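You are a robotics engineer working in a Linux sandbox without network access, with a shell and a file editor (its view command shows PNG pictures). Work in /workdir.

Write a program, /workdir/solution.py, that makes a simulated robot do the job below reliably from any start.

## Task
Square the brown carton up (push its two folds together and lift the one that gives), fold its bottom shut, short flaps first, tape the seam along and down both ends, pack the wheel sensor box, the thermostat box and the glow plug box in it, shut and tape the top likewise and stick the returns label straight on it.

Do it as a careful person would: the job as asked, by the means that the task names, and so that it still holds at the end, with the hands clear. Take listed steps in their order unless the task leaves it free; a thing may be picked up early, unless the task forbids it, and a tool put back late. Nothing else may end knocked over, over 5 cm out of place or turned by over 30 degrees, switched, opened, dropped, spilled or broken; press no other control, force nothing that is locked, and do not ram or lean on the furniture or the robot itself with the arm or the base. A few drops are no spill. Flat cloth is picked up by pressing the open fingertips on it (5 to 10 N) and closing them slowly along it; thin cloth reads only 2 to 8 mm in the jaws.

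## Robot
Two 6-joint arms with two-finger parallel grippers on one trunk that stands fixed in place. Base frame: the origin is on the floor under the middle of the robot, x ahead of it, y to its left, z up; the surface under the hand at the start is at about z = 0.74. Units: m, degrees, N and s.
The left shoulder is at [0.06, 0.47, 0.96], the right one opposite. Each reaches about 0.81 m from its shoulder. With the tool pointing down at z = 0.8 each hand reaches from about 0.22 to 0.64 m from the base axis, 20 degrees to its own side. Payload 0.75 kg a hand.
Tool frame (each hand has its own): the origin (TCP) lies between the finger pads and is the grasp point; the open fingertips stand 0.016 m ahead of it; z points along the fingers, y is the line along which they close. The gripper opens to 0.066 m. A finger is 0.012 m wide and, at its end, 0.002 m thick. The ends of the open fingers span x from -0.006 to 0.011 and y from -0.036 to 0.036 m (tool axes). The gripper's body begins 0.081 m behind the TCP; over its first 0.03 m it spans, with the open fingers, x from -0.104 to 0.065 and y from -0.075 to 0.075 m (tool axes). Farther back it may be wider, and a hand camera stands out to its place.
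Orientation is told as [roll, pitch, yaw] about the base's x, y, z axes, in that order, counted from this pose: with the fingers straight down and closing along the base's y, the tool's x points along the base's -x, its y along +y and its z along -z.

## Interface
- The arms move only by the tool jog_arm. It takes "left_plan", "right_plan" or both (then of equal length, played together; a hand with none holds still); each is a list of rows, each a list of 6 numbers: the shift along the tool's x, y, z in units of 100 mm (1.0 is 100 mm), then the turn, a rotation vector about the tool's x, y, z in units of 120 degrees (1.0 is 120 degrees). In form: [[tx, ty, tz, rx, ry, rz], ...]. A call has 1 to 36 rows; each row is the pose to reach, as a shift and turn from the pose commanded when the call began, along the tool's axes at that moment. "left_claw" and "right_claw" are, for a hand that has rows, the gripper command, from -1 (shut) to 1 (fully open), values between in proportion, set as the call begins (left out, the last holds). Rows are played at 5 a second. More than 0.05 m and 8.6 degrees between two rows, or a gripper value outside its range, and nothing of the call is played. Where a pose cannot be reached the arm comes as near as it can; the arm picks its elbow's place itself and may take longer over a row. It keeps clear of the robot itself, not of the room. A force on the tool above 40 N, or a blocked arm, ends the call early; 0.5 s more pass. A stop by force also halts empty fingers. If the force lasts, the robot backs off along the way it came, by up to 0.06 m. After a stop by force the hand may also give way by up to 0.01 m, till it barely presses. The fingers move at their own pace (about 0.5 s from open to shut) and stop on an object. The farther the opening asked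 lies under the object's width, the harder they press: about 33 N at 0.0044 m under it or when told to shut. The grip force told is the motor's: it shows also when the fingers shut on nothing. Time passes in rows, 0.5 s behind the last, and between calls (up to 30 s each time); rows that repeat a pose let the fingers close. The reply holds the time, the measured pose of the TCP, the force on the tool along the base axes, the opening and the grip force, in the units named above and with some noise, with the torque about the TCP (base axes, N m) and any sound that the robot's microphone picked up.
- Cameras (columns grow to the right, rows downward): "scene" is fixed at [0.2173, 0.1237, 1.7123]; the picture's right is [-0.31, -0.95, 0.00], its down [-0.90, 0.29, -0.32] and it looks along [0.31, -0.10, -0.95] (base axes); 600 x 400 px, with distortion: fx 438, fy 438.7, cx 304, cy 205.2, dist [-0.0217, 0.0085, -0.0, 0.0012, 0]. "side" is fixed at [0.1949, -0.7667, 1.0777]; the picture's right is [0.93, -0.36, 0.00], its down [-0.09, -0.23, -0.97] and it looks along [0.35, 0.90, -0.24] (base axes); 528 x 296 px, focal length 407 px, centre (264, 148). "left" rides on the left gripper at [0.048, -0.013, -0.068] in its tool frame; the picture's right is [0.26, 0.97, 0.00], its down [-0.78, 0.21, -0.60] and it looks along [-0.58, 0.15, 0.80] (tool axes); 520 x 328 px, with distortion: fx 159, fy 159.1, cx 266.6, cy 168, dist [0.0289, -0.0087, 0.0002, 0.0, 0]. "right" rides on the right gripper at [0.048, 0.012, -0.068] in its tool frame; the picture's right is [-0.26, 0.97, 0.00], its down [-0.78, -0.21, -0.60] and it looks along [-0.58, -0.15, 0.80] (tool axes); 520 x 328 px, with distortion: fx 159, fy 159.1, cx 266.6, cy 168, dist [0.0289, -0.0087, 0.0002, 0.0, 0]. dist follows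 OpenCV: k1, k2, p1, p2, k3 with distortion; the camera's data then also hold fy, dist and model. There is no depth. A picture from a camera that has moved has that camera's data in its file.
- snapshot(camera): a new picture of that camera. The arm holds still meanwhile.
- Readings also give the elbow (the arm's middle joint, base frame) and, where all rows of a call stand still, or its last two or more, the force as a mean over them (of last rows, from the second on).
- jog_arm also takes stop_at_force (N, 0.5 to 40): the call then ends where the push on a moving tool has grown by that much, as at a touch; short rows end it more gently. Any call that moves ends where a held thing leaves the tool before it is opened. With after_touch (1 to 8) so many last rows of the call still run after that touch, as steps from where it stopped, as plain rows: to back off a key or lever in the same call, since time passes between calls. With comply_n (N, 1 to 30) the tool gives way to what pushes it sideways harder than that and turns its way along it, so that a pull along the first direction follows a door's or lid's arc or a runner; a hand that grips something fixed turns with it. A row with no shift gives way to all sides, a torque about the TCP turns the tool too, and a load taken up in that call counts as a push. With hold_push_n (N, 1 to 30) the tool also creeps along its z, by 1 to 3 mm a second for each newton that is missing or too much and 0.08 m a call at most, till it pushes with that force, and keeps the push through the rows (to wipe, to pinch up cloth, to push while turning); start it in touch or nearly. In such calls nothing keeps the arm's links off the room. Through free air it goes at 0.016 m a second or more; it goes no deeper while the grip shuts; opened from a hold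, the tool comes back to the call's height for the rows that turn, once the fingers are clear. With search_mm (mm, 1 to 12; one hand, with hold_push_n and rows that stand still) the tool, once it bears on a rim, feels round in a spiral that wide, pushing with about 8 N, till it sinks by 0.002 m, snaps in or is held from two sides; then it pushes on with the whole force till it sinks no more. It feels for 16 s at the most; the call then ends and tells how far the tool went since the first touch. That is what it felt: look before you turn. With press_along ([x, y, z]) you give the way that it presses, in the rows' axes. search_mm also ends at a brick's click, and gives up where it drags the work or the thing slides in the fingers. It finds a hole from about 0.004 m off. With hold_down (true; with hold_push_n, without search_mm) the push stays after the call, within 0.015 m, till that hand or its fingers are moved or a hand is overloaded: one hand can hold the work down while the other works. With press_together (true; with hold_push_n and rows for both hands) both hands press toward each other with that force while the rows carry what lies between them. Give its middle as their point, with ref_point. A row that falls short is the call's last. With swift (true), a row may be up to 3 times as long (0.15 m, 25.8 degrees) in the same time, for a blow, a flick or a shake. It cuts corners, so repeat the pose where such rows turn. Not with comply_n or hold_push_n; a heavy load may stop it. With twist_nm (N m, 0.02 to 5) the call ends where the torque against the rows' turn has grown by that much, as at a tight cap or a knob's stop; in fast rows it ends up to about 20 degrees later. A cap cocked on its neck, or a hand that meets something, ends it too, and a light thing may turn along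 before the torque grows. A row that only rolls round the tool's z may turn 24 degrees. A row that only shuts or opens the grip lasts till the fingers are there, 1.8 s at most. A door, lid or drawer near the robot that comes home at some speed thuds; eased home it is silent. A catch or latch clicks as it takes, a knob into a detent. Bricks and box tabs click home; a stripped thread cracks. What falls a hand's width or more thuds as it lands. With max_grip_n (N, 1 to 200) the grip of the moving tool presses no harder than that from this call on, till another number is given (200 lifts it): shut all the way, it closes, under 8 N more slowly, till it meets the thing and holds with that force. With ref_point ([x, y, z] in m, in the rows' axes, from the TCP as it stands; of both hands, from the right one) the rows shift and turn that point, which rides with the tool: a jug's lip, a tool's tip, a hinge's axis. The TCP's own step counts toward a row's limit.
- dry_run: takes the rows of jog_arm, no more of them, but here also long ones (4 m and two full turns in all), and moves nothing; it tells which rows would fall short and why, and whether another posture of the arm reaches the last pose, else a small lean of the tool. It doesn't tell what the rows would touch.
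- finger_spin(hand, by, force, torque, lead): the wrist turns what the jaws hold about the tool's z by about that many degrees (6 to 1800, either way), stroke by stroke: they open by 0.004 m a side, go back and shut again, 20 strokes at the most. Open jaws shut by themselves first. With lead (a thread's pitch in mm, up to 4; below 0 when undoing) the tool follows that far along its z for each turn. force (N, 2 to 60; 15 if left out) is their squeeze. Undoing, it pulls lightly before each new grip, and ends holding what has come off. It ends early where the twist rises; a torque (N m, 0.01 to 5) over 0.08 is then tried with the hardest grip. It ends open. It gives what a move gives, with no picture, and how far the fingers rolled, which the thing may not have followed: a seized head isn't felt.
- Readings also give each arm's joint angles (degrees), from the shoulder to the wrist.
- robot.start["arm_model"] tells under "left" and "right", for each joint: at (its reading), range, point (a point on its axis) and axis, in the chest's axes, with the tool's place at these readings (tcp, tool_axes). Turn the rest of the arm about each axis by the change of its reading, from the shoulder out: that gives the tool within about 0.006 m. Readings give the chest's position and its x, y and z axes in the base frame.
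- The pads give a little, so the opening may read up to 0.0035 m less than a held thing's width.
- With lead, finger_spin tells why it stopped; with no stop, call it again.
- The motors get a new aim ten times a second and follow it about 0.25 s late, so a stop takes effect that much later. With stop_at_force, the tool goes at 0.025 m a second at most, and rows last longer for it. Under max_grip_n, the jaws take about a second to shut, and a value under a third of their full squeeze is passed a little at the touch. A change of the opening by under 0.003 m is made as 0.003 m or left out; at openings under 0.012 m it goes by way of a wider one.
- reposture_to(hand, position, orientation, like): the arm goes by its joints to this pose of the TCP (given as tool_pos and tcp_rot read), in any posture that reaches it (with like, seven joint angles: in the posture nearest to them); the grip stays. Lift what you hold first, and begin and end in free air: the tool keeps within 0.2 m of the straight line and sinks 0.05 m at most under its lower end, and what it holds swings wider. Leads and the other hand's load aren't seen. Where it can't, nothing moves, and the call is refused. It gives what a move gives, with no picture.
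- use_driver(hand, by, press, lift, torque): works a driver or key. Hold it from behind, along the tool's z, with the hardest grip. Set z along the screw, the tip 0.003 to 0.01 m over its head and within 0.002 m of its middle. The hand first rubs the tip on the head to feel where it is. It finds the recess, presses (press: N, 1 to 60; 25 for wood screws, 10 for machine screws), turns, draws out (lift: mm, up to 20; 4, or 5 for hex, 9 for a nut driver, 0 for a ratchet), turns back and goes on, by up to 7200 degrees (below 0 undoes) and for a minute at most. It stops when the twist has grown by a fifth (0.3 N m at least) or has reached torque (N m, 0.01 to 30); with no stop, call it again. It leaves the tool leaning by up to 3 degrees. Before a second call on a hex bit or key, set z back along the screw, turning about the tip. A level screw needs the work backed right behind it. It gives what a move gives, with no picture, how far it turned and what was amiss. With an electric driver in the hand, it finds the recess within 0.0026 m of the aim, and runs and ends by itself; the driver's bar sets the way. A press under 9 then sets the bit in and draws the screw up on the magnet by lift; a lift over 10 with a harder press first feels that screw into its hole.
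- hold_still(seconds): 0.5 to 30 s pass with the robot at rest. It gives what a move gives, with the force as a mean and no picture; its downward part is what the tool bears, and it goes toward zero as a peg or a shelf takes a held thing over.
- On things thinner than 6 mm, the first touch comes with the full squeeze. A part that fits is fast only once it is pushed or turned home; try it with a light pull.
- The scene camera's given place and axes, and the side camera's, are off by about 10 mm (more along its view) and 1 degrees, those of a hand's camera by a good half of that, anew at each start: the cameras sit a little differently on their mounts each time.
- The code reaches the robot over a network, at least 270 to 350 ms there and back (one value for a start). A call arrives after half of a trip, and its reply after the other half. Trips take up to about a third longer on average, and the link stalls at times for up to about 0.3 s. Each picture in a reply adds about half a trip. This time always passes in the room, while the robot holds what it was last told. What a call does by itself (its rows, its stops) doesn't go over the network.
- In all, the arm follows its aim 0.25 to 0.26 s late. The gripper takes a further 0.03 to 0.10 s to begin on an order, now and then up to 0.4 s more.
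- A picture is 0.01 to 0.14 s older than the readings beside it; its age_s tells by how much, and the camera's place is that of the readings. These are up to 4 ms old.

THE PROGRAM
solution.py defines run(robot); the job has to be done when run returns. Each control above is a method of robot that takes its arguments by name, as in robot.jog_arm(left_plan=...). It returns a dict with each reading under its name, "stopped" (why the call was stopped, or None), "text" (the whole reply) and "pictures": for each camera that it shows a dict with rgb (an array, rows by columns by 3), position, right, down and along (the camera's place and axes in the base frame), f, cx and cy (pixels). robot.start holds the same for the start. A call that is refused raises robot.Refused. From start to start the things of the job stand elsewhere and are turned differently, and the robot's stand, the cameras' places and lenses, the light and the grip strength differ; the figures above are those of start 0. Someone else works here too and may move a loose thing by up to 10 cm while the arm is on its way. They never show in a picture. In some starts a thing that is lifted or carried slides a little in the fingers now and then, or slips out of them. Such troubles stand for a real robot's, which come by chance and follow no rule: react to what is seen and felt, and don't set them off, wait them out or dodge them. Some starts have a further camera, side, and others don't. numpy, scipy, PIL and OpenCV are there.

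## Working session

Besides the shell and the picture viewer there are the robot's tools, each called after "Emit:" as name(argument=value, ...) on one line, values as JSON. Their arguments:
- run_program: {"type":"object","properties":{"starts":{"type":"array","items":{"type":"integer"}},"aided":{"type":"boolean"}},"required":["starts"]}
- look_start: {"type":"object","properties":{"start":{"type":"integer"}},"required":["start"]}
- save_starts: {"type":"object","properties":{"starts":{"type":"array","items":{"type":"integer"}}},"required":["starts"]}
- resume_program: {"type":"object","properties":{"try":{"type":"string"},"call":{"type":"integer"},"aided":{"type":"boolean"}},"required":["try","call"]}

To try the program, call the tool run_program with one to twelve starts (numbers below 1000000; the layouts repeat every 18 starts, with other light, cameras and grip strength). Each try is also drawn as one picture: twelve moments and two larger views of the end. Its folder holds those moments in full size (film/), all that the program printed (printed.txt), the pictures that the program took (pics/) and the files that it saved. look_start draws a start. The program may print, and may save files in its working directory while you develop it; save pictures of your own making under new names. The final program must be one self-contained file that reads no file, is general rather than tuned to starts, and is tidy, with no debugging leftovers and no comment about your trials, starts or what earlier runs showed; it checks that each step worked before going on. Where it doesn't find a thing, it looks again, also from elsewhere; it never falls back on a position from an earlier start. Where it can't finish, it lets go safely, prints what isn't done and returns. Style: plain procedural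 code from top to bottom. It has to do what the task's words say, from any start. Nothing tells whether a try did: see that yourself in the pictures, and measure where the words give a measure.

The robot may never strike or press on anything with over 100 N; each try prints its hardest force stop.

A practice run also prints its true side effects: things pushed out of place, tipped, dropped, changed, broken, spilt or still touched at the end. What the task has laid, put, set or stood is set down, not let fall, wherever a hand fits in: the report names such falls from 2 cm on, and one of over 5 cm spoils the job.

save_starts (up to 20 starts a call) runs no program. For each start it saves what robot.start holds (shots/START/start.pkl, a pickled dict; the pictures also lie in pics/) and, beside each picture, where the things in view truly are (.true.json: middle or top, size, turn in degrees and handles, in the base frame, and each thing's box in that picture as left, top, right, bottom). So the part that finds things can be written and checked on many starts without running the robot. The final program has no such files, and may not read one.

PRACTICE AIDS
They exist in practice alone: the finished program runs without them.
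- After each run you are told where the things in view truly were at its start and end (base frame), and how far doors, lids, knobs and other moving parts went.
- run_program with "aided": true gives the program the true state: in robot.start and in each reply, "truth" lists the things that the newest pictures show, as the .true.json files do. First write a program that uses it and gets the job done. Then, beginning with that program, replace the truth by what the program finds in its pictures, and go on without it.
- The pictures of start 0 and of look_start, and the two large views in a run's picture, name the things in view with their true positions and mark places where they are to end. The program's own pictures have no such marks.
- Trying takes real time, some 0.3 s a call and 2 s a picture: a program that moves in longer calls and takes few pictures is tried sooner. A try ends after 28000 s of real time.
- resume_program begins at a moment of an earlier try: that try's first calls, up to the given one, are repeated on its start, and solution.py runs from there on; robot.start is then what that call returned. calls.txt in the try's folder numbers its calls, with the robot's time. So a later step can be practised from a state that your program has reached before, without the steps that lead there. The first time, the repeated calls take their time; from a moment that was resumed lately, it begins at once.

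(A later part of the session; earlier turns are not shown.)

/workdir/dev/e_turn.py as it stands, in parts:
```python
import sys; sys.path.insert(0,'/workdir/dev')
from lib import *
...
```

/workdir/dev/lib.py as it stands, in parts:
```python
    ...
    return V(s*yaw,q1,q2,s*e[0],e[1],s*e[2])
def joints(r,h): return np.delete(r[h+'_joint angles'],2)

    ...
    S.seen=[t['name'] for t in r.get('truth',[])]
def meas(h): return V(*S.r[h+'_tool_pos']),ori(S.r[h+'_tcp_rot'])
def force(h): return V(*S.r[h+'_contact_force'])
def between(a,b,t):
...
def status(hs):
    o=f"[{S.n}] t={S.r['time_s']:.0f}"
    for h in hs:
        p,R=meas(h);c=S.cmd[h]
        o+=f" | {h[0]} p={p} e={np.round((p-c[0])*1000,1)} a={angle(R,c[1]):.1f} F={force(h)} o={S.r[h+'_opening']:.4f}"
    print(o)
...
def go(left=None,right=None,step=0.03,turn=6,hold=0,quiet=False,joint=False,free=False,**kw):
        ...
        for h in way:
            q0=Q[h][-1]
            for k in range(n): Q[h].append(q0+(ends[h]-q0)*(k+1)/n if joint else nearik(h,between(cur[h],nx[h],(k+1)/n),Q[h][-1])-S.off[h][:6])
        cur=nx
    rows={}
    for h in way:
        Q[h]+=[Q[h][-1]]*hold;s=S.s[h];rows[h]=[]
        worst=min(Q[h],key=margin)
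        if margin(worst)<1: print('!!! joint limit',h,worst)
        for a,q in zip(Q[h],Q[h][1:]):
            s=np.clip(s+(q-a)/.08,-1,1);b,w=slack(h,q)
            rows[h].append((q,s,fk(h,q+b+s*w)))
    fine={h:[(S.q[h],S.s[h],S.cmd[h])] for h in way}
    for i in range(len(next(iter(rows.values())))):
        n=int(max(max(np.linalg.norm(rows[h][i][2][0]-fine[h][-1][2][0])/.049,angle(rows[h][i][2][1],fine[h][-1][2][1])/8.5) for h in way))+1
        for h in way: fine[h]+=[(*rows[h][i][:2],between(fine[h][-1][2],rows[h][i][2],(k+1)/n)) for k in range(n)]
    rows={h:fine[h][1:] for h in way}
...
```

View /workdir/v/a.png

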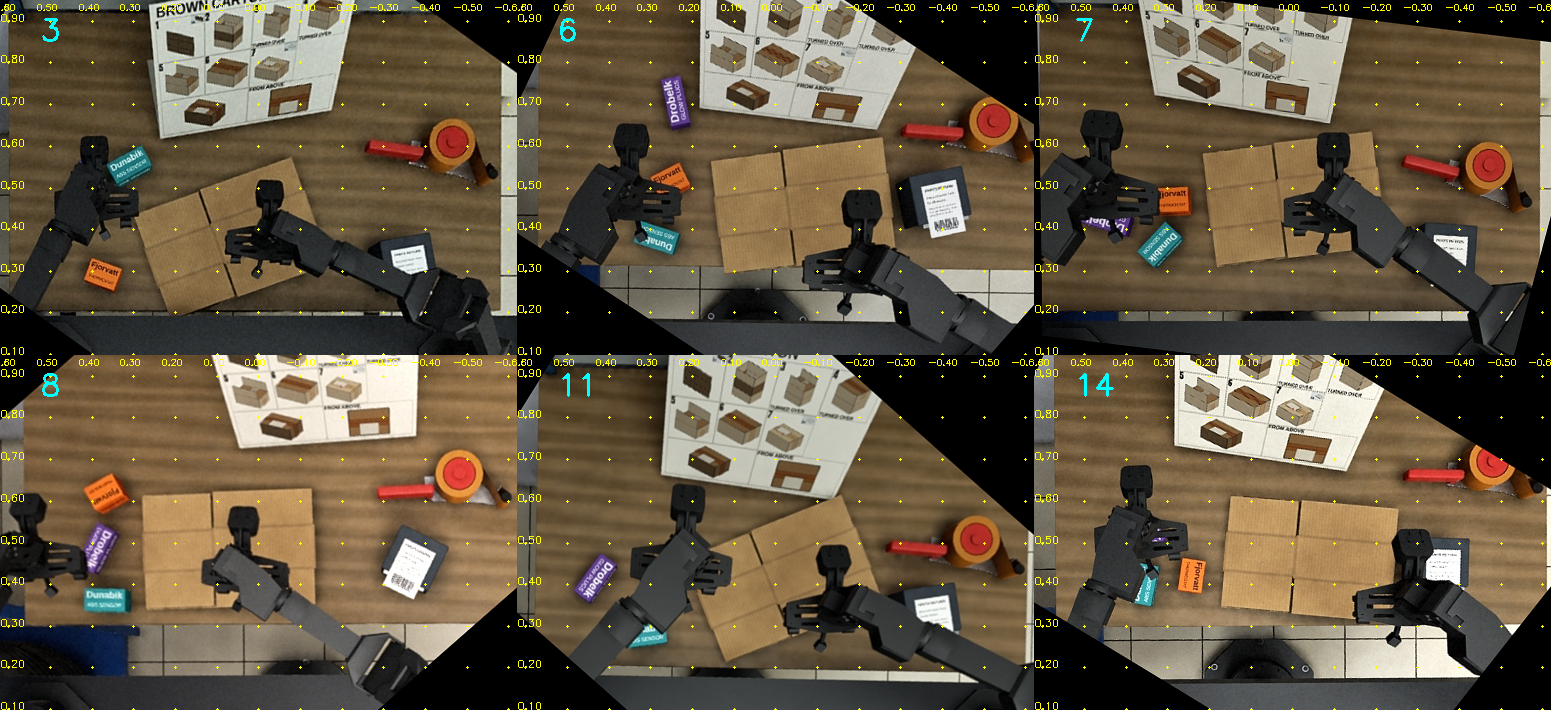

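```bash
cd /workdir; mkdir -p src; cat > src/1_arm.py <<'E'
"""Square up, tape, pack, shut and label a returns carton with two arms."""
from itertools import product
from types import SimpleNamespace

import cv2
import numpy as np
from scipy.ndimage import map_coordinates
from scipy.optimize import least_squares
from scipy.spatial.transform import Rotation

# ---------------------------------------------------------------- geometry
# Lengths are in m and angles in degrees. A pose is a pair (position, rotation matrix).

X, Y, Z = np.eye(3)
SIDE = {"left": 1, "right": -1}
DOWN = np.diag([-1.0, 1.0, -1.0])
BENCH = 0.74
norm = np.linalg.norm


class Trouble(Exception):
    """A step did not go as planned."""


def vec(*parts):
    return np.array(parts, float)


def unit(v):
    return v / norm(v)


def sin(deg):
    return np.sin(np.radians(deg))


def cos(deg):
    return np.cos(np.radians(deg))


def heading(v):
    return np.degrees(np.arctan2(v[1], v[0]))


def wrap(deg, period=360):
    return (deg + period / 2) % period - period / 2


def spin(axis, deg=1.0):
    return Rotation.from_rotvec(np.multiply.outer(deg, axis), degrees=True).as_matrix()


def turn_between(a, b):
    """The rotation vector, in the axes of a, that turns a into b."""
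    return Rotation.from_matrix(a.T @ b).as_rotvec(degrees=True)


def blend(a, b, share):
    return a[0] + (b[0] - a[0]) * share, a[1] @ spin(turn_between(a[1], b[1]), share)


def pointing(azimuth, dip, roll=0):
    """Tool axes with the fingers along an azimuth, dipped below level, and the camera under them."""
    return spin(Z, azimuth) @ spin(Y, dip - 90) @ DOWN @ spin(Z, roll)


def tip_at(point, axes, x=0.0, y=0.0):
    """The tool pose that puts the spot (x, y) of the fingertips' plane on a point."""
    return point - axes @ vec(x, y, 0.016), axes


# ---------------------------------------------------------------- the arms

LINKS = np.array([[0, 0, 0], [0.05955, 0, 0.3], [0, 0, 0.3], [0, 0, 0], [0, 0, 0], [0, 0, 0.1997]])
LOW = vec(-175, -104, 2, -175, -105, -175)
HIGH = vec(175, 70, 160, 175, 126, 175)
# Balls (x, y, z, radius) in tool axes that cover the hand's body and one shut finger.
BODY = np.array([[-0.08, 0, -0.112, 0.033], [-0.045, 0, -0.12, 0.028], [0.048, 0, -0.08, 0.026],
                 [0, 0.033, -0.108, 0.03], [0, -0.033, -0.108, 0.03], [0, 0, -0.148, 0.042],
                 [0, 0, -0.197, 0.036]])
FINGER = np.array([[0, 0.002, 0.01, 0.005], [0.003, 0.005, -0.01, 0.009],
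                   [0.008, 0.01, -0.035, 0.015], [0.008, 0.019, -0.066, 0.025]])

arm = {hand: SimpleNamespace(
    q=None,                  # the joint readings that the last move was meant to give
    aim=None,                # the commanded pose
    lag=np.zeros(6),         # on which side of its friction each joint rests, -1 to 1
    fix=np.zeros(12),        # offsets of the joints, and shift (mm) and turn of the camera
    weight=0.0,              # of what is held, N
    held=np.zeros((0, 4)),   # balls that cover what is held, the first at its middle
) for hand in SIDE}
link = SimpleNamespace(robot=None, now={})
# What the arms keep clear of: (middle, axes, half sizes) by name.
obstacles = {"bench": (vec(0.7, 0, BENCH - 0.1), np.eye(3), vec(0.53, 1, 0.1)),
             "trunk": (vec(0, 0, 0.5), np.eye(3), vec(0.178, 0.7, 0.338))}


def call(control, **arguments):
    reply = getattr(link.robot, control)(**arguments)
    link.now.update(reply)
    return reply


def shoulder(hand):
    return vec(0.06, 0.47 * SIDE[hand], 0.96)


def chain(hand, q):
    """The joints' points and the TCP, the joints' axes, and the tool's axes, for one or many postures."""
    roll = -SIDE[hand] * Z
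    points, axes, frame = [shoulder(hand) + 0 * q[..., :3]], [], np.eye(3)
    for i, axis in enumerate((roll, Y, Y, roll, Y, roll)):
        frame = frame @ spin(axis, q[..., i])
        axes.append(frame @ axis)
        points.append(points[-1] + frame @ LINKS[i])
    return points, axes, frame


def tool(hand, q):
    points, _, frame = chain(hand, q)
    return points[-1], frame


def postures(hand, pose):
    """The two postures that give a tool pose, or none."""
    wrist = pose[0] - pose[1] @ LINKS[5] - shoulder(hand)
    span, upper, fore = norm(wrist), norm(LINKS[1]), norm(LINKS[2])
    if span >= upper + fore:
        return []
    crook = np.degrees(np.arctan2(LINKS[1, 0], LINKS[1, 2]))
    elbow = np.degrees(np.arccos((span**2 - upper**2 - fore**2) / (2 * upper * fore))) + crook
    lean = np.degrees(np.arccos(wrist[2] / span)
                      - np.arccos((span**2 + upper**2 - fore**2) / (2 * upper * span))) - crook
    m = (spin(Z, heading(wrist)) @ spin(Y, lean + elbow)).T @ pose[1]
    a, b, c = heading(m[:, 2]), np.degrees(np.arccos(min(m[2, 2], 1))), heading(m[2] * [-1, 1, 0])
    s = -SIDE[hand]
    return [vec(s * heading(wrist), lean, elbow, s * wrap(a + k), b * cos(k), s * wrap(c + k)) for k in (0, 180)]


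def posture_near(hand, pose, q):
    found = [q + wrap(other - q) for other in postures(hand, pose)]
    if not found:
        raise Trouble(f"a pose is out of the {hand} hand's reach")
    return min(found, key=lambda other: abs(other - q).sum())


def read_pose(hand):
    angles = link.now[hand + "_tcp_rot"]
    return vec(*link.now[hand + "_tool_pos"]), Rotation.from_euler("xyz", angles, degrees=True).as_matrix() @ DOWN


def read_joints(hand):
    """The joint readings, refined by the finer reading of the tool's pose."""
    coarse = np.delete(link.now[hand + "_joint angles"], 2)
    return posture_near(hand, read_pose(hand), coarse) if postures(hand, read_pose(hand)) else coarse


def opening(hand):
    return link.now[hand + "_opening"]


def actual(hand):
    """Where the tool is."""
    return tool(hand, read_joints(hand) + arm[hand].fix[:6])


def meant_joints(hand):
    return arm[hand].q + arm[hand].fix[:6]


def meant(hand, shift=0):
    """Where the tool was last sent, or a pose shifted from there."""
    position, axes = tool(hand, meant_joints(hand))
    return position + shift, axes


def aim_for(hand, q, lag):
    """The pose to command so that the soft joints, with their sag and friction, come to read q."""
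    points, axes, frame = chain(hand, q)
    weights = [(1, 7.8, (points[1] + points[2]) / 2), (2, 7.8, (points[2] + points[3]) / 2),
               (4, 9.8, points[4] + frame[:, 2] * 0.08)]
    weights += [(5, arm[hand].weight, points[6] + frame @ ball[:3]) for ball in arm[hand].held[:1]]
    torque = vec(*[sum(weight * np.cross(axes[j], middle - points[j])[2]
                       for last, weight, middle in weights if j <= last) for j in range(6)])
    sag = torque * vec(0, 0.18, 0.08, 0.5, 0.35, 0.5)
    friction = vec(0.19, 0.54, 0.14, 0.2, 0.25, 0.2) + abs(torque) * vec(0, 0.075, 0.075, 0.1, 0.15, 0)
    return tool(hand, q + sag + lag * friction)


def settle(hand):
    """Take the readings of a hand that hangs free as the start of its next move."""
    arm[hand].q = read_joints(hand)
    arm[hand].aim = aim_for(hand, arm[hand].q, arm[hand].lag)


def follow(paths, **options):
    """Play lists of postures, one for each hand, as rows."""
    rows = {hand: [(arm[hand].q, arm[hand].lag, arm[hand].aim)] for hand in paths}
    for step in zip(*paths.values()):
        ends, parts = {}, 1
        for hand, q in zip(paths, step):
            q = q - arm[hand].fix[:6]
            before, lag, aim = rows[hand][-1]
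            lag = np.clip(lag + (q - before) / 0.08, -1, 1)
            end = aim_for(hand, q, lag)
            ends[hand] = q, lag, aim, end
            parts = max(parts, 1 + int(max(norm(end[0] - aim[0]) / 0.049, norm(turn_between(aim[1], end[1])) / 8.5)))
        for hand, (q, lag, aim, end) in ends.items():
            rows[hand] += [(q, lag, blend(aim, end, (k + 1) / parts)) for k in range(parts)]
    for first in range(1, max(map(len, rows.values())), 36):
        for hand in paths:
            origin, frame = arm[hand].aim
            batch = rows[hand][first:first + 36]
            options[hand + "_plan"] = [np.r_[(position - origin) @ frame * 10, turn_between(frame, axes) / 120].tolist()
                                       for _, _, (position, axes) in batch]
        reply = call("jog_arm", **options)
        if reply["stopped"] or "out of reach" in reply["text"]:
            for hand in paths:
                settle(hand)
            raise Trouble(reply["stopped"] or "a move fell short")
        for hand in paths:
            arm[hand].q, arm[hand].lag, arm[hand].aim = rows[hand][first:first + 36][-1]


def claw(width):
    return float(np.clip(width / 0.033 - 1, -1, 1))


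def move(ways, step=0.02, turn=6, pause=0, free=False, jaws=None, **options):
    """Take one hand or both along straight lines through a pose or a list of poses.

    With free, the hands are known to end in free air. jaws is the opening to set.
    """
    paths = {hand: [meant_joints(hand)] for hand in ways}
    for stage in zip(*[way if isinstance(way, list) else [way] for way in ways.values()]):
        legs = {hand: (tool(hand, paths[hand][-1]), pose) for hand, pose in zip(ways, stage)}
        count = 1 + int(max(max(norm(b[0] - a[0]) / step, norm(turn_between(a[1], b[1])) / turn)
                            for a, b in legs.values()))
        for (hand, (a, b)), k in product(legs.items(), range(count)):
            paths[hand].append(posture_near(hand, blend(a, b, (k + 1) / count), paths[hand][-1]))
    if jaws is not None:
        options.update({hand + "_claw": claw(jaws) for hand in ways})
    follow({hand: path[1:] + path[-1:] * pause for hand, path in paths.items()}, **options)
    if free:
        for hand in ways:
            settle(hand)


def balls(hand, q, jaws=None):
    """Middles and radii of balls that cover the forearm, the hand and its load, for many postures."""
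    finger = FINGER + vec(0, (opening(hand) if jaws is None else jaws) / 2, 0, 0)
    local = np.vstack([BODY, finger, finger * [1, -1, 1, 1], arm[hand].held])
    points, _, frames = chain(hand, q)
    forearm = np.stack([points[3] + (points[2] - points[3]) * k / 6 for k in range(1, 7)], axis=1)
    middles = points[6][:, None] + np.einsum("nij,kj->nki", frames, local[:, :3])
    return np.concatenate([middles, forearm], axis=1), np.r_[local[:, 3], [0.032] * 6]


def gaps(hand, q, jaws=None, ignore=()):
    """For many postures, the gap to each obstacle and to the other arm."""
    middles, radii = balls(hand, q, jaws)
    found = []
    for name, (middle, axes, half) in obstacles.items():
        if name not in ignore:
            beyond = abs((middles - middle) @ axes) - half
            found.append(norm(np.maximum(beyond, 0), axis=2) + np.minimum(beyond.max(axis=2), 0))
    found.append(norm((middles - shoulder(hand))[..., :2], axis=2) - 0.1)
    for other in SIDE:
        if other != hand and other not in ignore:
            theirs, sizes = balls(other, meant_joints(other)[None])
            found.append((norm(middles[:, :, None] - theirs, axis=3) - sizes).min(axis=2) - 0.012)
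    return (np.array(found) - radii).min(axis=2).T


def best_posture(hand, poses, jaws=None, ignore=()):
    """The posture from which a hand best gets through some poses, and the room it has (below 0: none)."""
    best = (None, -np.inf)
    dense = [blend(a, b, k / 4) for a, b in zip(poses, poses[1:]) for k in range(1, 5)]
    if not all(postures(hand, pose) for pose in dense):
        return best
    for start in postures(hand, poses[0]):
        path = [start]
        for pose in dense:
            path.append(posture_near(hand, pose, path[-1]))
        path = np.array(path)
        travel_left = min((path - LOW).min() - 6, (HIGH - path).min() - 6, path[:, 2].min() - 20,
                          (path[:, 4] * np.sign(start[4])).min() - 10)
        room = min(travel_left / 1000, gaps(hand, path, jaws, ignore).min())
        if room > best[1]:
            best = start, room
    return best


def between_postures(a, b, step):
    return np.linspace(a, b, 2 + int(norm((b - a) * vec(1.5, 1.5, 1.2, 0.8, 1, 0.8)) / step))[1:]


def route(hand, start, end):
    """Postures through which an arm gets from start to end clear of everything."""
    least = np.minimum(0.02, gaps(hand, np.array([start, end])).min(axis=0) - 0.002)

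    def clear(a, b):
        return (gaps(hand, between_postures(a, b, 2.5)) > least).all()

    if clear(start, end):
        return [end]
    dice = np.random.default_rng(0)
    for spread in (0.5, 1, 2):
        vias = start + dice.uniform(-0.3, 1.3, (100, 1)).clip(0, 1) * (end - start)
        vias += spread * dice.normal([0, -15, -5, 0, 0, 0], [15, 15, 15, 15, 15, 15], (100, 6))
        vias = vias.clip(LOW + 8, HIGH - 8)
        vias = [via for via in vias if abs(via[4]) > 12 and via[2] > 25 and via[4] * start[4] > 0 or via[4] * end[4] > 0
                and abs(via[4]) > 12 and via[2] > 25]
        pairs = product([via for via in vias if clear(start, via)], [via for via in vias if clear(via, end)])
        for a, b in sorted(pairs, key=lambda pair: norm(np.diff([start, *pair, end], axis=0), axis=1).sum())[:200]:
            if clear(a, b):
                return [a, end] if a is b else [a, b, end]
    raise Trouble(f"the {hand} arm finds no clear way")


def reposture(hand, q):
    q = q - arm[hand].fix[:6]
    arm[hand].lag = np.sign(q - arm[hand].q)
    position, axes = aim_for(hand, q, arm[hand].lag)
    reply = call("reposture_to", hand=hand, position=position.tolist(), like=np.insert(q, 2, 0).tolist(),
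                 orientation=Rotation.from_matrix(axes @ DOWN).as_euler("xyz", degrees=True).tolist())
    settle(hand)
    if reply["stopped"]:
        raise Trouble(reply["stopped"])


def travel(hand, end, step=9):
    """Bring an arm through free air to a posture."""
    if end is None:
        raise Trouble(f"a pose is out of the {hand} hand's reach")
    for via in route(hand, meant_joints(hand), end):
        if via[4] * arm[hand].q[4] < 0:
            reposture(hand, via)
        else:
            follow({hand: between_postures(meant_joints(hand), via, step)})
    settle(hand)


def begin_way(hand, poses, jaws=None, ignore=("carton", "bench")):
    """Bring a hand to the first of some poses, in a posture that serves for them all."""
    if jaws is not None and abs(jaws - opening(hand)) > 0.003:
        move({hand: meant(hand)}, jaws=jaws, pause=2)
    travel(hand, best_posture(hand, poses, ignore=ignore + tuple(SIDE))[0])


def rest(hand):
    """Park a hand beside its shoulder, out of the scene camera's view of the bench."""
    begin_way(hand, [(vec(0.2, 0.68 * SIDE[hand], 1.0), pointing(56 * SIDE[hand], 85))])
E
cat > dev/h.py <<'E'
"""dev harness: executes src/*.py in this namespace, adds truth helpers"""
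import glob,pickle,os,sys,copy,traceback
for _f in sorted(glob.glob('/workdir/src/*.py')): exec(compile(open(_f).read(),_f,'exec'))
np.set_printoptions(precision=4,suppress=True,linewidth=200)
V=vec
D=SimpleNamespace(n=0,truth={},seen=[],mock=False,robot=None,save=True)
STATE=['arm','obstacles']+[k for k in('world','views') if k in globals()]
def note(r):
    for t in r.get('truth',[]): D.truth[t['name']]=t
    if 'truth' in r: D.seen=[t['name'] for t in r['truth']]
class Proxy:
    def __getattr__(s,name):
        if name in('start','Refused'): return getattr(D.robot,name)
        def f(**k):
            r=getattr(D.robot,name)(**k);D.n+=1;note(r)
            if name=='snapshot':
                if not D.mock and D.save:
                    c=k['camera'];p=r['pictures'][c];cv2.imwrite(f's{D.n:03d}_{c}.png',p['rgb'][:,:,::-1])
                    pickle.dump(dict(pic={k:v for k,v in p.items() if k!='rgb'},truth=r.get('truth'),now={k:v for k,v in link.now.items() if k not in('pictures','truth')},**{k:globals()[k] for k in STATE if k!='views'}),open(f's{D.n:03d}_{c}.pkl','wb'))
            else:
                extra=[l[:160] for l in r['text'].split('\n') if not l.startswith(('time_s','left_','right_','chest','left joints','right joints','stops so far'))]
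                if extra: print(f'[{D.n}]',extra)
            return r
        return f
def begin(robot,run=None,name=None):
    D.robot=robot;D.mock=robot.mock is True;link.robot=Proxy()
    if run:
        st=pickle.load(open(f'/workdir/runs/{run}/cp_{name}.pkl','rb'));D.n=st['n'];link.now.update(st['now']);D.truth=st['truth'];D.seen=st['seen']
        for k in STATE:
            if k in st:
                g=globals()[k]
                if isinstance(g,list): g[:]=st[k]
                else: (g if isinstance(g,dict) else vars(g)).update(st[k] if isinstance(g,dict) else vars(st[k]))
        if D.mock: robot.at(arm,link.now)
    else:
        link.now.update(robot.start);note(robot.start)
        for h in SIDE: settle(h)
def cp(name):
    if not D.mock: pickle.dump(dict(n=D.n,truth=D.truth,seen=D.seen,now={k:v for k,v in link.now.items() if k!='pictures'},**{k:globals()[k] for k in STATE}),open(f'cp_{name}.pkl','wb'))
    print(f'== {name} @{D.n} t={link.now["time_s"]:.0f}')
def snap(*cams):
    if not D.mock:
        for c in cams: link.robot.snapshot(camera=c)
def wait(s): call('hold_still',seconds=s)
FIX0={'left':V(.37,1.28,-1.36,-1.95,1.68,3.71,-6.55,.06,6.69,.11,.11,-.06),'right':V(.12,.75,-1.03,-1.25,1.79,-2.59,-.27,4.41,-5.96,.31,-.06,-.09)}
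def fmt(v,k=1000): return '('+','.join(f'{x*k:.0f}' for x in v)+')'
def st(*hs,tag=''):
    if D.mock: return
    o=f'[{D.n}]{tag}'
    for h in hs: o+=f" {h[0]}:e={fmt(actual(h)[0]-meant(h)[0])} F={fmt(link.now[h+'_contact_force'],1)} o={opening(h)*1000:.1f}"
    T=D.truth
    if 'brown carton' in T:
        t=T['brown carton']
        def a(n): return f"{T[n]['now']+.01:.0f}" if n in D.seen else '?'
        w=[T[n]['now'] if 'back' not in n else 180-T[n]['now'] for n in D.seen if n.endswith('wall')]
        o+=f" C={fmt(t['centre'])}{'' if 'brown carton' in D.seen else '?'} y{t['yaw']:.0f} t{t['tilt']} w={round(w[0]) if w else '?'} "+' '.join(e[0]+':'+'/'.join(a(f'brown carton {s} {e} flap') for s in('left','right','front','back')) for e in('bottom','top'))
    print(o)
def truebox():
    """true carton frame: centre, columns (to top, to left wall, front->back)"""
    T=D.truth
    w=[n for n in D.seen if n.endswith(' wall')][0];u=-unit(V(*T[w]['axis']))
    n=[n for n in D.seen if 'flap' in n and('front' in n or 'back' in n)][0]
    d=unit(V(*T[n]['axis']))*(1 if ('front' in n)==('bottom' in n) else -1)
    a=T[w]['now'] if 'back' not in w else 180-T[w]['now']
    e=unit(np.cross(u,d));d=np.cross(e,u);return V(*T['brown carton']['centre'])+e*(.0018+.085*sin(a))-d*.085*cos(a),np.c_[u,d,e]
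E
cat > dev/mock.py <<'E'
"""kinematic stand-in for the robot: finds refused rows, reach and joint-limit trouble"""
import sys,runpy; sys.path.insert(0,'/workdir/dev')
import h
from h import *
class Mock:
    mock=True
    class Refused(Exception): pass
    def __init__(s):
        s.cmd={k:(V(.35,.3*SIDE[k],1),pointing(0,90)) for k in SIDE};s.q={k:postures(k,s.cmd[k])[0] for k in SIDE};s.o={k:.066 for k in SIDE};s.t=0;s.start=s.reply();s.said=set()
        for k in SIDE: s.cmd[k]=aim_for(k,s.q[k],np.zeros(6))
    def at(s,arm,now):
        s.cmd={k:arm[k].aim for k in SIDE};s.q={k:arm[k].q for k in SIDE};s.o={k:now[k+'_opening'] for k in SIDE}
    def reply(s):
        r=dict(time_s=s.t,stopped=None,text='time_s')
        for k in SIDE:
            p,R=tool(k,s.q[k]);r.update({k+'_tool_pos':p,k+'_tcp_rot':Rotation.from_matrix(R@DOWN).as_euler('xyz',degrees=True),k+'_contact_force':V(0,0,0),k+'_moment':V(0,0,0),k+'_opening':s.o[k],k+'_joint angles':np.insert(s.q[k],2,0)})
        return r
    def say(s,*a):
        line=[f.lineno for f in traceback.extract_stack() if f.filename.endswith('solution.py')]
        if (D.n,a[:2]) not in s.said: s.said.add((D.n,a[:2]));print('MOCK',line,*a)
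    def follow(s,k,c):
        q=posture_near(k,c,s.q[k])
        if (q<LOW).any() or (q>HIGH).any(): s.say('joint limit',k,q.round())
        if np.abs(q-s.q[k]).max()>35: s.say('jump',k,s.q[k].round(),q.round())
        lo,hi=[2*q-posture_near(k,aim_for(k,q,np.ones(6)*e),q) for e in(1,-1)]
        s.q[k]=np.clip(s.q[k],lo,hi)
    def check(s,ks):
        keep={k:arm[k].q for k in SIDE}
        for k in SIDE: arm[k].q=s.q[k]
        for k in ks:
            for n,g in zip(list(obstacles)+['base','other arm'],gaps(k,meant_joints(k)[None],s.o[k])[0]):
                if g<{'carton':-1,'bench':-.016}.get(n,0): s.say(n,k,round(g,3))
        for k in SIDE: arm[k].q=keep[k]
    def jog_arm(s,**a):
        ks=[k for k in SIDE if k+'_plan' in a];c0=dict(s.cmd)
        for i in range(len(a[ks[0]+'_plan'])):
            for k in ks:
                if k+'_claw' in a: s.o[k]=(a[k+'_claw']+1)*.033
                p0,R0=c0[k];r=a[k+'_plan'][i]
                c=(p0+R0@V(*r[:3])/10,R0@spin(V(*r[3:])*120))
                if norm(c[0]-s.cmd[k][0])>.05 or norm(turn_between(c[1],s.cmd[k][1]))>8.6: raise s.Refused('long row')
                s.cmd[k]=c;s.follow(k,c)
            s.t+=.2;s.check(ks)
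        s.t+=.85
        return s.reply()
    def reposture_to(s,hand,position,orientation,like):
        s.cmd[hand]=(V(*position),Rotation.from_euler('xyz',orientation,degrees=True).as_matrix()@DOWN);s.q[hand]=np.delete(like,2);s.follow(hand,s.cmd[hand]);s.t+=3;return s.reply()
    def hold_still(s,seconds): s.t+=seconds;return s.reply()
runpy.run_path(sys.argv[1] if len(sys.argv)>1 else '/workdir/solution.py')['run'](Mock())
E
cat > dev/e1.py <<'E'
from h import *
def scene0():
    for k in SIDE: arm[k].fix=FIX0[k]
    obstacles['feeder']=(V(.42,-.33,.778),np.eye(3),V(.072,.06,.038))
    obstacles['gun']=(V(.626,-.404,.769),spin(Z,-98),V(.154,.063,.029))
    obstacles['leaflet']=(V(.85,-.04,.872),spin(Y,-54),V(.165,.21,.005))
    obstacles['boxes']=(V(.5,.32,.76),np.eye(3),V(.18,.1,.02))
    obstacles['carton']=(V(.48,-.02,.747),np.eye(3),V(.136,.205,.007))
def square0():
    RL=pointing(-25,39,-90);u=-np.sign(RL[2,1])*.002
    w=[tip_at(V(.48,y,z),pointing(0,90),0,.002) for y,z in((-.228,.84),(-.232,.744),(-.2,.744),(-.21,.744),(-.21,.85))]
    begin_way('right',w,0);move({'right':w},step=.01)
    snap('scene');o=V(.001,.024,0)
    L=lambda x,z:tip_at(V(x,.03,z)+o,RL,0,u)
    begin_way('left',[L(.33,.78),L(.33,.74)],0)
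    move({'left':L(.33,.75)},step=.01,free=True)
    move({'left':L(.33,.733)},step=.005)
    p,R=actual('left');zl=(p+R@V(0,u,.016))[2]
    move({'left':L(.327,zl+.009)},free=True)
    move({'left':L(.334,zl+.0065)},free=True)
    move({'left':[L(.348,zl+.0065),L(.354,zl),L(.351,zl-.012)]},step=.003);st('left')
    H=V(.411,-.034,.7437)
    def arc(a,into):
        t=np.interp(a,(0,20,60,90,130),(3,15,50,55,55))
        d=spin(X,-a)@V(np.interp(a,(60,90),(0,.035)),-.167,-.004)+spin(X,-max(a,90-t))@V(0,np.interp(a,(2,15),(.003,.015)),into)
        return tip_at(H+d,pointing(90,90-t),-.006)
    def way(a,b): return [arc(t,np.interp(t,(2,30),(.01,.003))) for t in np.linspace(a,b,int(abs(a-b)/4)+2)]
    p,R=arc(2,-.006);begin_way('right',[(p+Z*.06,R)]+way(2,133)[::4]);move({'right':(p,R)},step=.01,free=True)
    move({'right':way(2,133)},step=.015);st('right');wait(20)
    move({'right':way(133,70)},free=True);st()
    move({'left':[meant('left',V(0,0,.025)),meant('left',V(-.04,0,.06))]},free=True)
    snap('scene')
E
cat > solution.py <<'E'
import sys; sys.path.insert(0,'/workdir/dev')
from e1 import *
def sq(c,A,turn,gap,tilt):
    return {k:tip_at(c+A[:,1]*s*(.1237+gap),A@spin(Y,turn)@pointing(-90*s,tilt),np.clip(-tilt*.002,-.006,.006)) for k,s in SIDE.items()}
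def two(ps): return {k:[p[k] for p in ps] for k in SIDE}
def run(robot):
    begin(robot);scene0();square0();cp('square')
    c,A=(V(.492,.089,.828),np.eye(3)) if D.mock else truebox()
    obstacles['carton']=(c,A,V(.137,.125,.09))
    c2=V(.45,-.01,.92);A2=np.eye(3)
    W=[sq(c,A,0,.03,35),sq(c,A,0,-.009,35),sq(c+Z*.03,A,0,-.009,30),sq(c2,A2,0,-.009,0)]+[sq(c2,A2,t,-.009,0) for t in(30,60,90)]
    for k in SIDE: begin_way(k,two(W)[k],.066)
    move(two(W[:2]),step=.005);st(*SIDE);snap('side')
    move(two(W[2:4]),step=.015);st(*SIDE)
    move(two(W[4:]));st(*SIDE);snap('side')
    c2=V(.45,-.01,.876)
    move(two([sq(c2,A2,90,-.009,0)]),step=.008);st(*SIDE)
    move(two([sq(c2,A2,90,.03,0)]),step=.005,free=True);snap('side','scene');st()
    cp('up')
    c,A=(c2,spin(Y,90)) if D.mock else truebox()
    obstacles['carton']=(c,A,V(.137,.125,.09))
    def fl(a,off=0):
        o={}
        for k,s in SIDE.items():
            d=A[:,1]*s;R=pointing(heading(-d),np.interp(a,(0,135),(50,60)));f=Z*cos(a)-d*sin(a);n=d*cos(a)+Z*sin(a)
            o[k]=tip_at(c+Z*.0465+d*.119+f*.06+n*(.005+off),R)
        return o
    for k in SIDE: begin_way(k,two([fl(0,.025),fl(60),fl(135)])[k],0)
    last=0
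    for a in(30,60,90,105,120,135):
        move(two([fl(t) for t in np.arange(last,a+1,5)]));st('left',tag=a)
        last=max(0,a-70)
        move(two([fl(t) for t in np.arange(a,last-1,-10)]));st()
    snap('side')
E
time python3 dev/mock.py
```

```text
MOCK [7] base right -0.085
MOCK [7] base right -0.059
MOCK [7] feeder right -0.005
MOCK [7] base left -0.082
MOCK [7] base left -0.08
MOCK [7] trunk left -0.001
MOCK [7] trunk left -0.005
MOCK [7] trunk left -0.001
MOCK [7] bench left -0.018
MOCK [7] feeder right -0.008
MOCK [7] feeder right -0.005
MOCK [7] trunk left -0.001
== square @17 t=71
MOCK [12] trunk left -0.001Traceback (most recent call last):
  File "/workdir/dev/mock.py", line 49, in <module>
    runpy.run_path(sys.argv[1] if len(sys.argv)>1 else '/workdir/solution.py')['run'](Mock())
    ~~~~~~~~~~~~~~~~~~~~~~~~~~~~~~~~~~~~~~~~~~~~~~~~~~~~~~~~~~~~~~~~~~~~~~~~~~~~~~~~~^^^^^^^^
  File "/workdir/solution.py", line 12, in run
    for k in SIDE: begin_way(k,two(W)[k],.066)
                   ~~~~~~~~~^^^^^^^^^^^^^^^^^^
  File "/workdir/src/1_arm.py", line 348, in begin_way
    travel(hand, best_posture(hand, poses, ignore=ignore + tuple(SIDE))[0])
    ~~~~~~^^^^^^^^^^^^^^^^^^^^^^^^^^^^^^^^^^^^^^^^^^^^^^^^^^^^^^^^^^^^^^^^^
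  File "/workdir/src/1_arm.py", line 336, in travel
    for via in route(hand, meant_joints(hand), end):
               ~~~~~^^^^^^^^^^^^^^^^^^^^^^^^^^^^^^^
  File "/workdir/src/1_arm.py", line 318, in route
    raise Trouble(f"the {hand} arm finds no clear way")
h.Trouble: the left arm finds no clear way

real	0m1.669s
user	0m1.663s
sys	0m0.125s
```

```bash
cd /workdir && ls -la . dev src
```

```text
.:
total 40
drwxr-xr-x  9 agent agent 4096 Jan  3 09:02 .
drwxr-xr-x 22 root  root  4096 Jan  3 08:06 ..
drwxr-xr-x  3 agent agent 4096 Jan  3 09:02 dev
drwxr-xr-x  2 agent agent 4096 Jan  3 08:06 pics
drwxr-xr-x 27 agent agent 4096 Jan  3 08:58 runs
drwxr-xr-x 20 agent agent 4096 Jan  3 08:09 shots
-rw-r--r--  1 agent agent 1647 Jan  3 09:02 solution.py
drwxr-xr-x  2 agent agent 4096 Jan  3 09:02 src
drwxr-xr-x  3 agent agent 4096 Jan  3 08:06 start0
drwxr-xr-x  2 agent agent 4096 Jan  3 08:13 v

dev:
total 80
drwxr-xr-x 3 agent agent  4096 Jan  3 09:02 .
drwxr-xr-x 9 agent agent  4096 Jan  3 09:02 ..
drwxr-xr-x 2 agent agent  4096 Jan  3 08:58 __pycache__
-rw-r--r-- 1 agent agent  4525 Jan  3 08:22 camfit.py
-rw-r--r-- 1 agent agent  1816 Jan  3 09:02 e1.py
-rw-r--r-- 1 agent agent  1496 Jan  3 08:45 e_pin.py
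-rw-r--r-- 1 agent agent  1729 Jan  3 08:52 e_square.py
-rw-r--r-- 1 agent agent  2346 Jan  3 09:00 e_turn.py
-rw-r--r-- 1 agent agent  3932 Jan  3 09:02 h.py
-rw-r--r-- 1 agent agent   757 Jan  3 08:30 joff.py
-rw-r--r-- 1 agent agent 16155 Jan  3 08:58 lib.py
-rw-r--r-- 1 agent agent  2810 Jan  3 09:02 mock.py
-rwxr-xr-x 1 agent agent   777 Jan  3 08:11 mont.py
-rw-r--r-- 1 agent agent  1821 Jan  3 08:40 t_dry.py
-rw-r--r-- 1 agent agent   608 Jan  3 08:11 t_kin.py

src:
total 24
drwxr-xr-x 2 agent agent  4096 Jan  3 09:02 .
drwxr-xr-x 9 agent agent  4096 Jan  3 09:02 ..
-rw-r--r-- 1 agent agent 14588 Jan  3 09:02 1_arm.py
```

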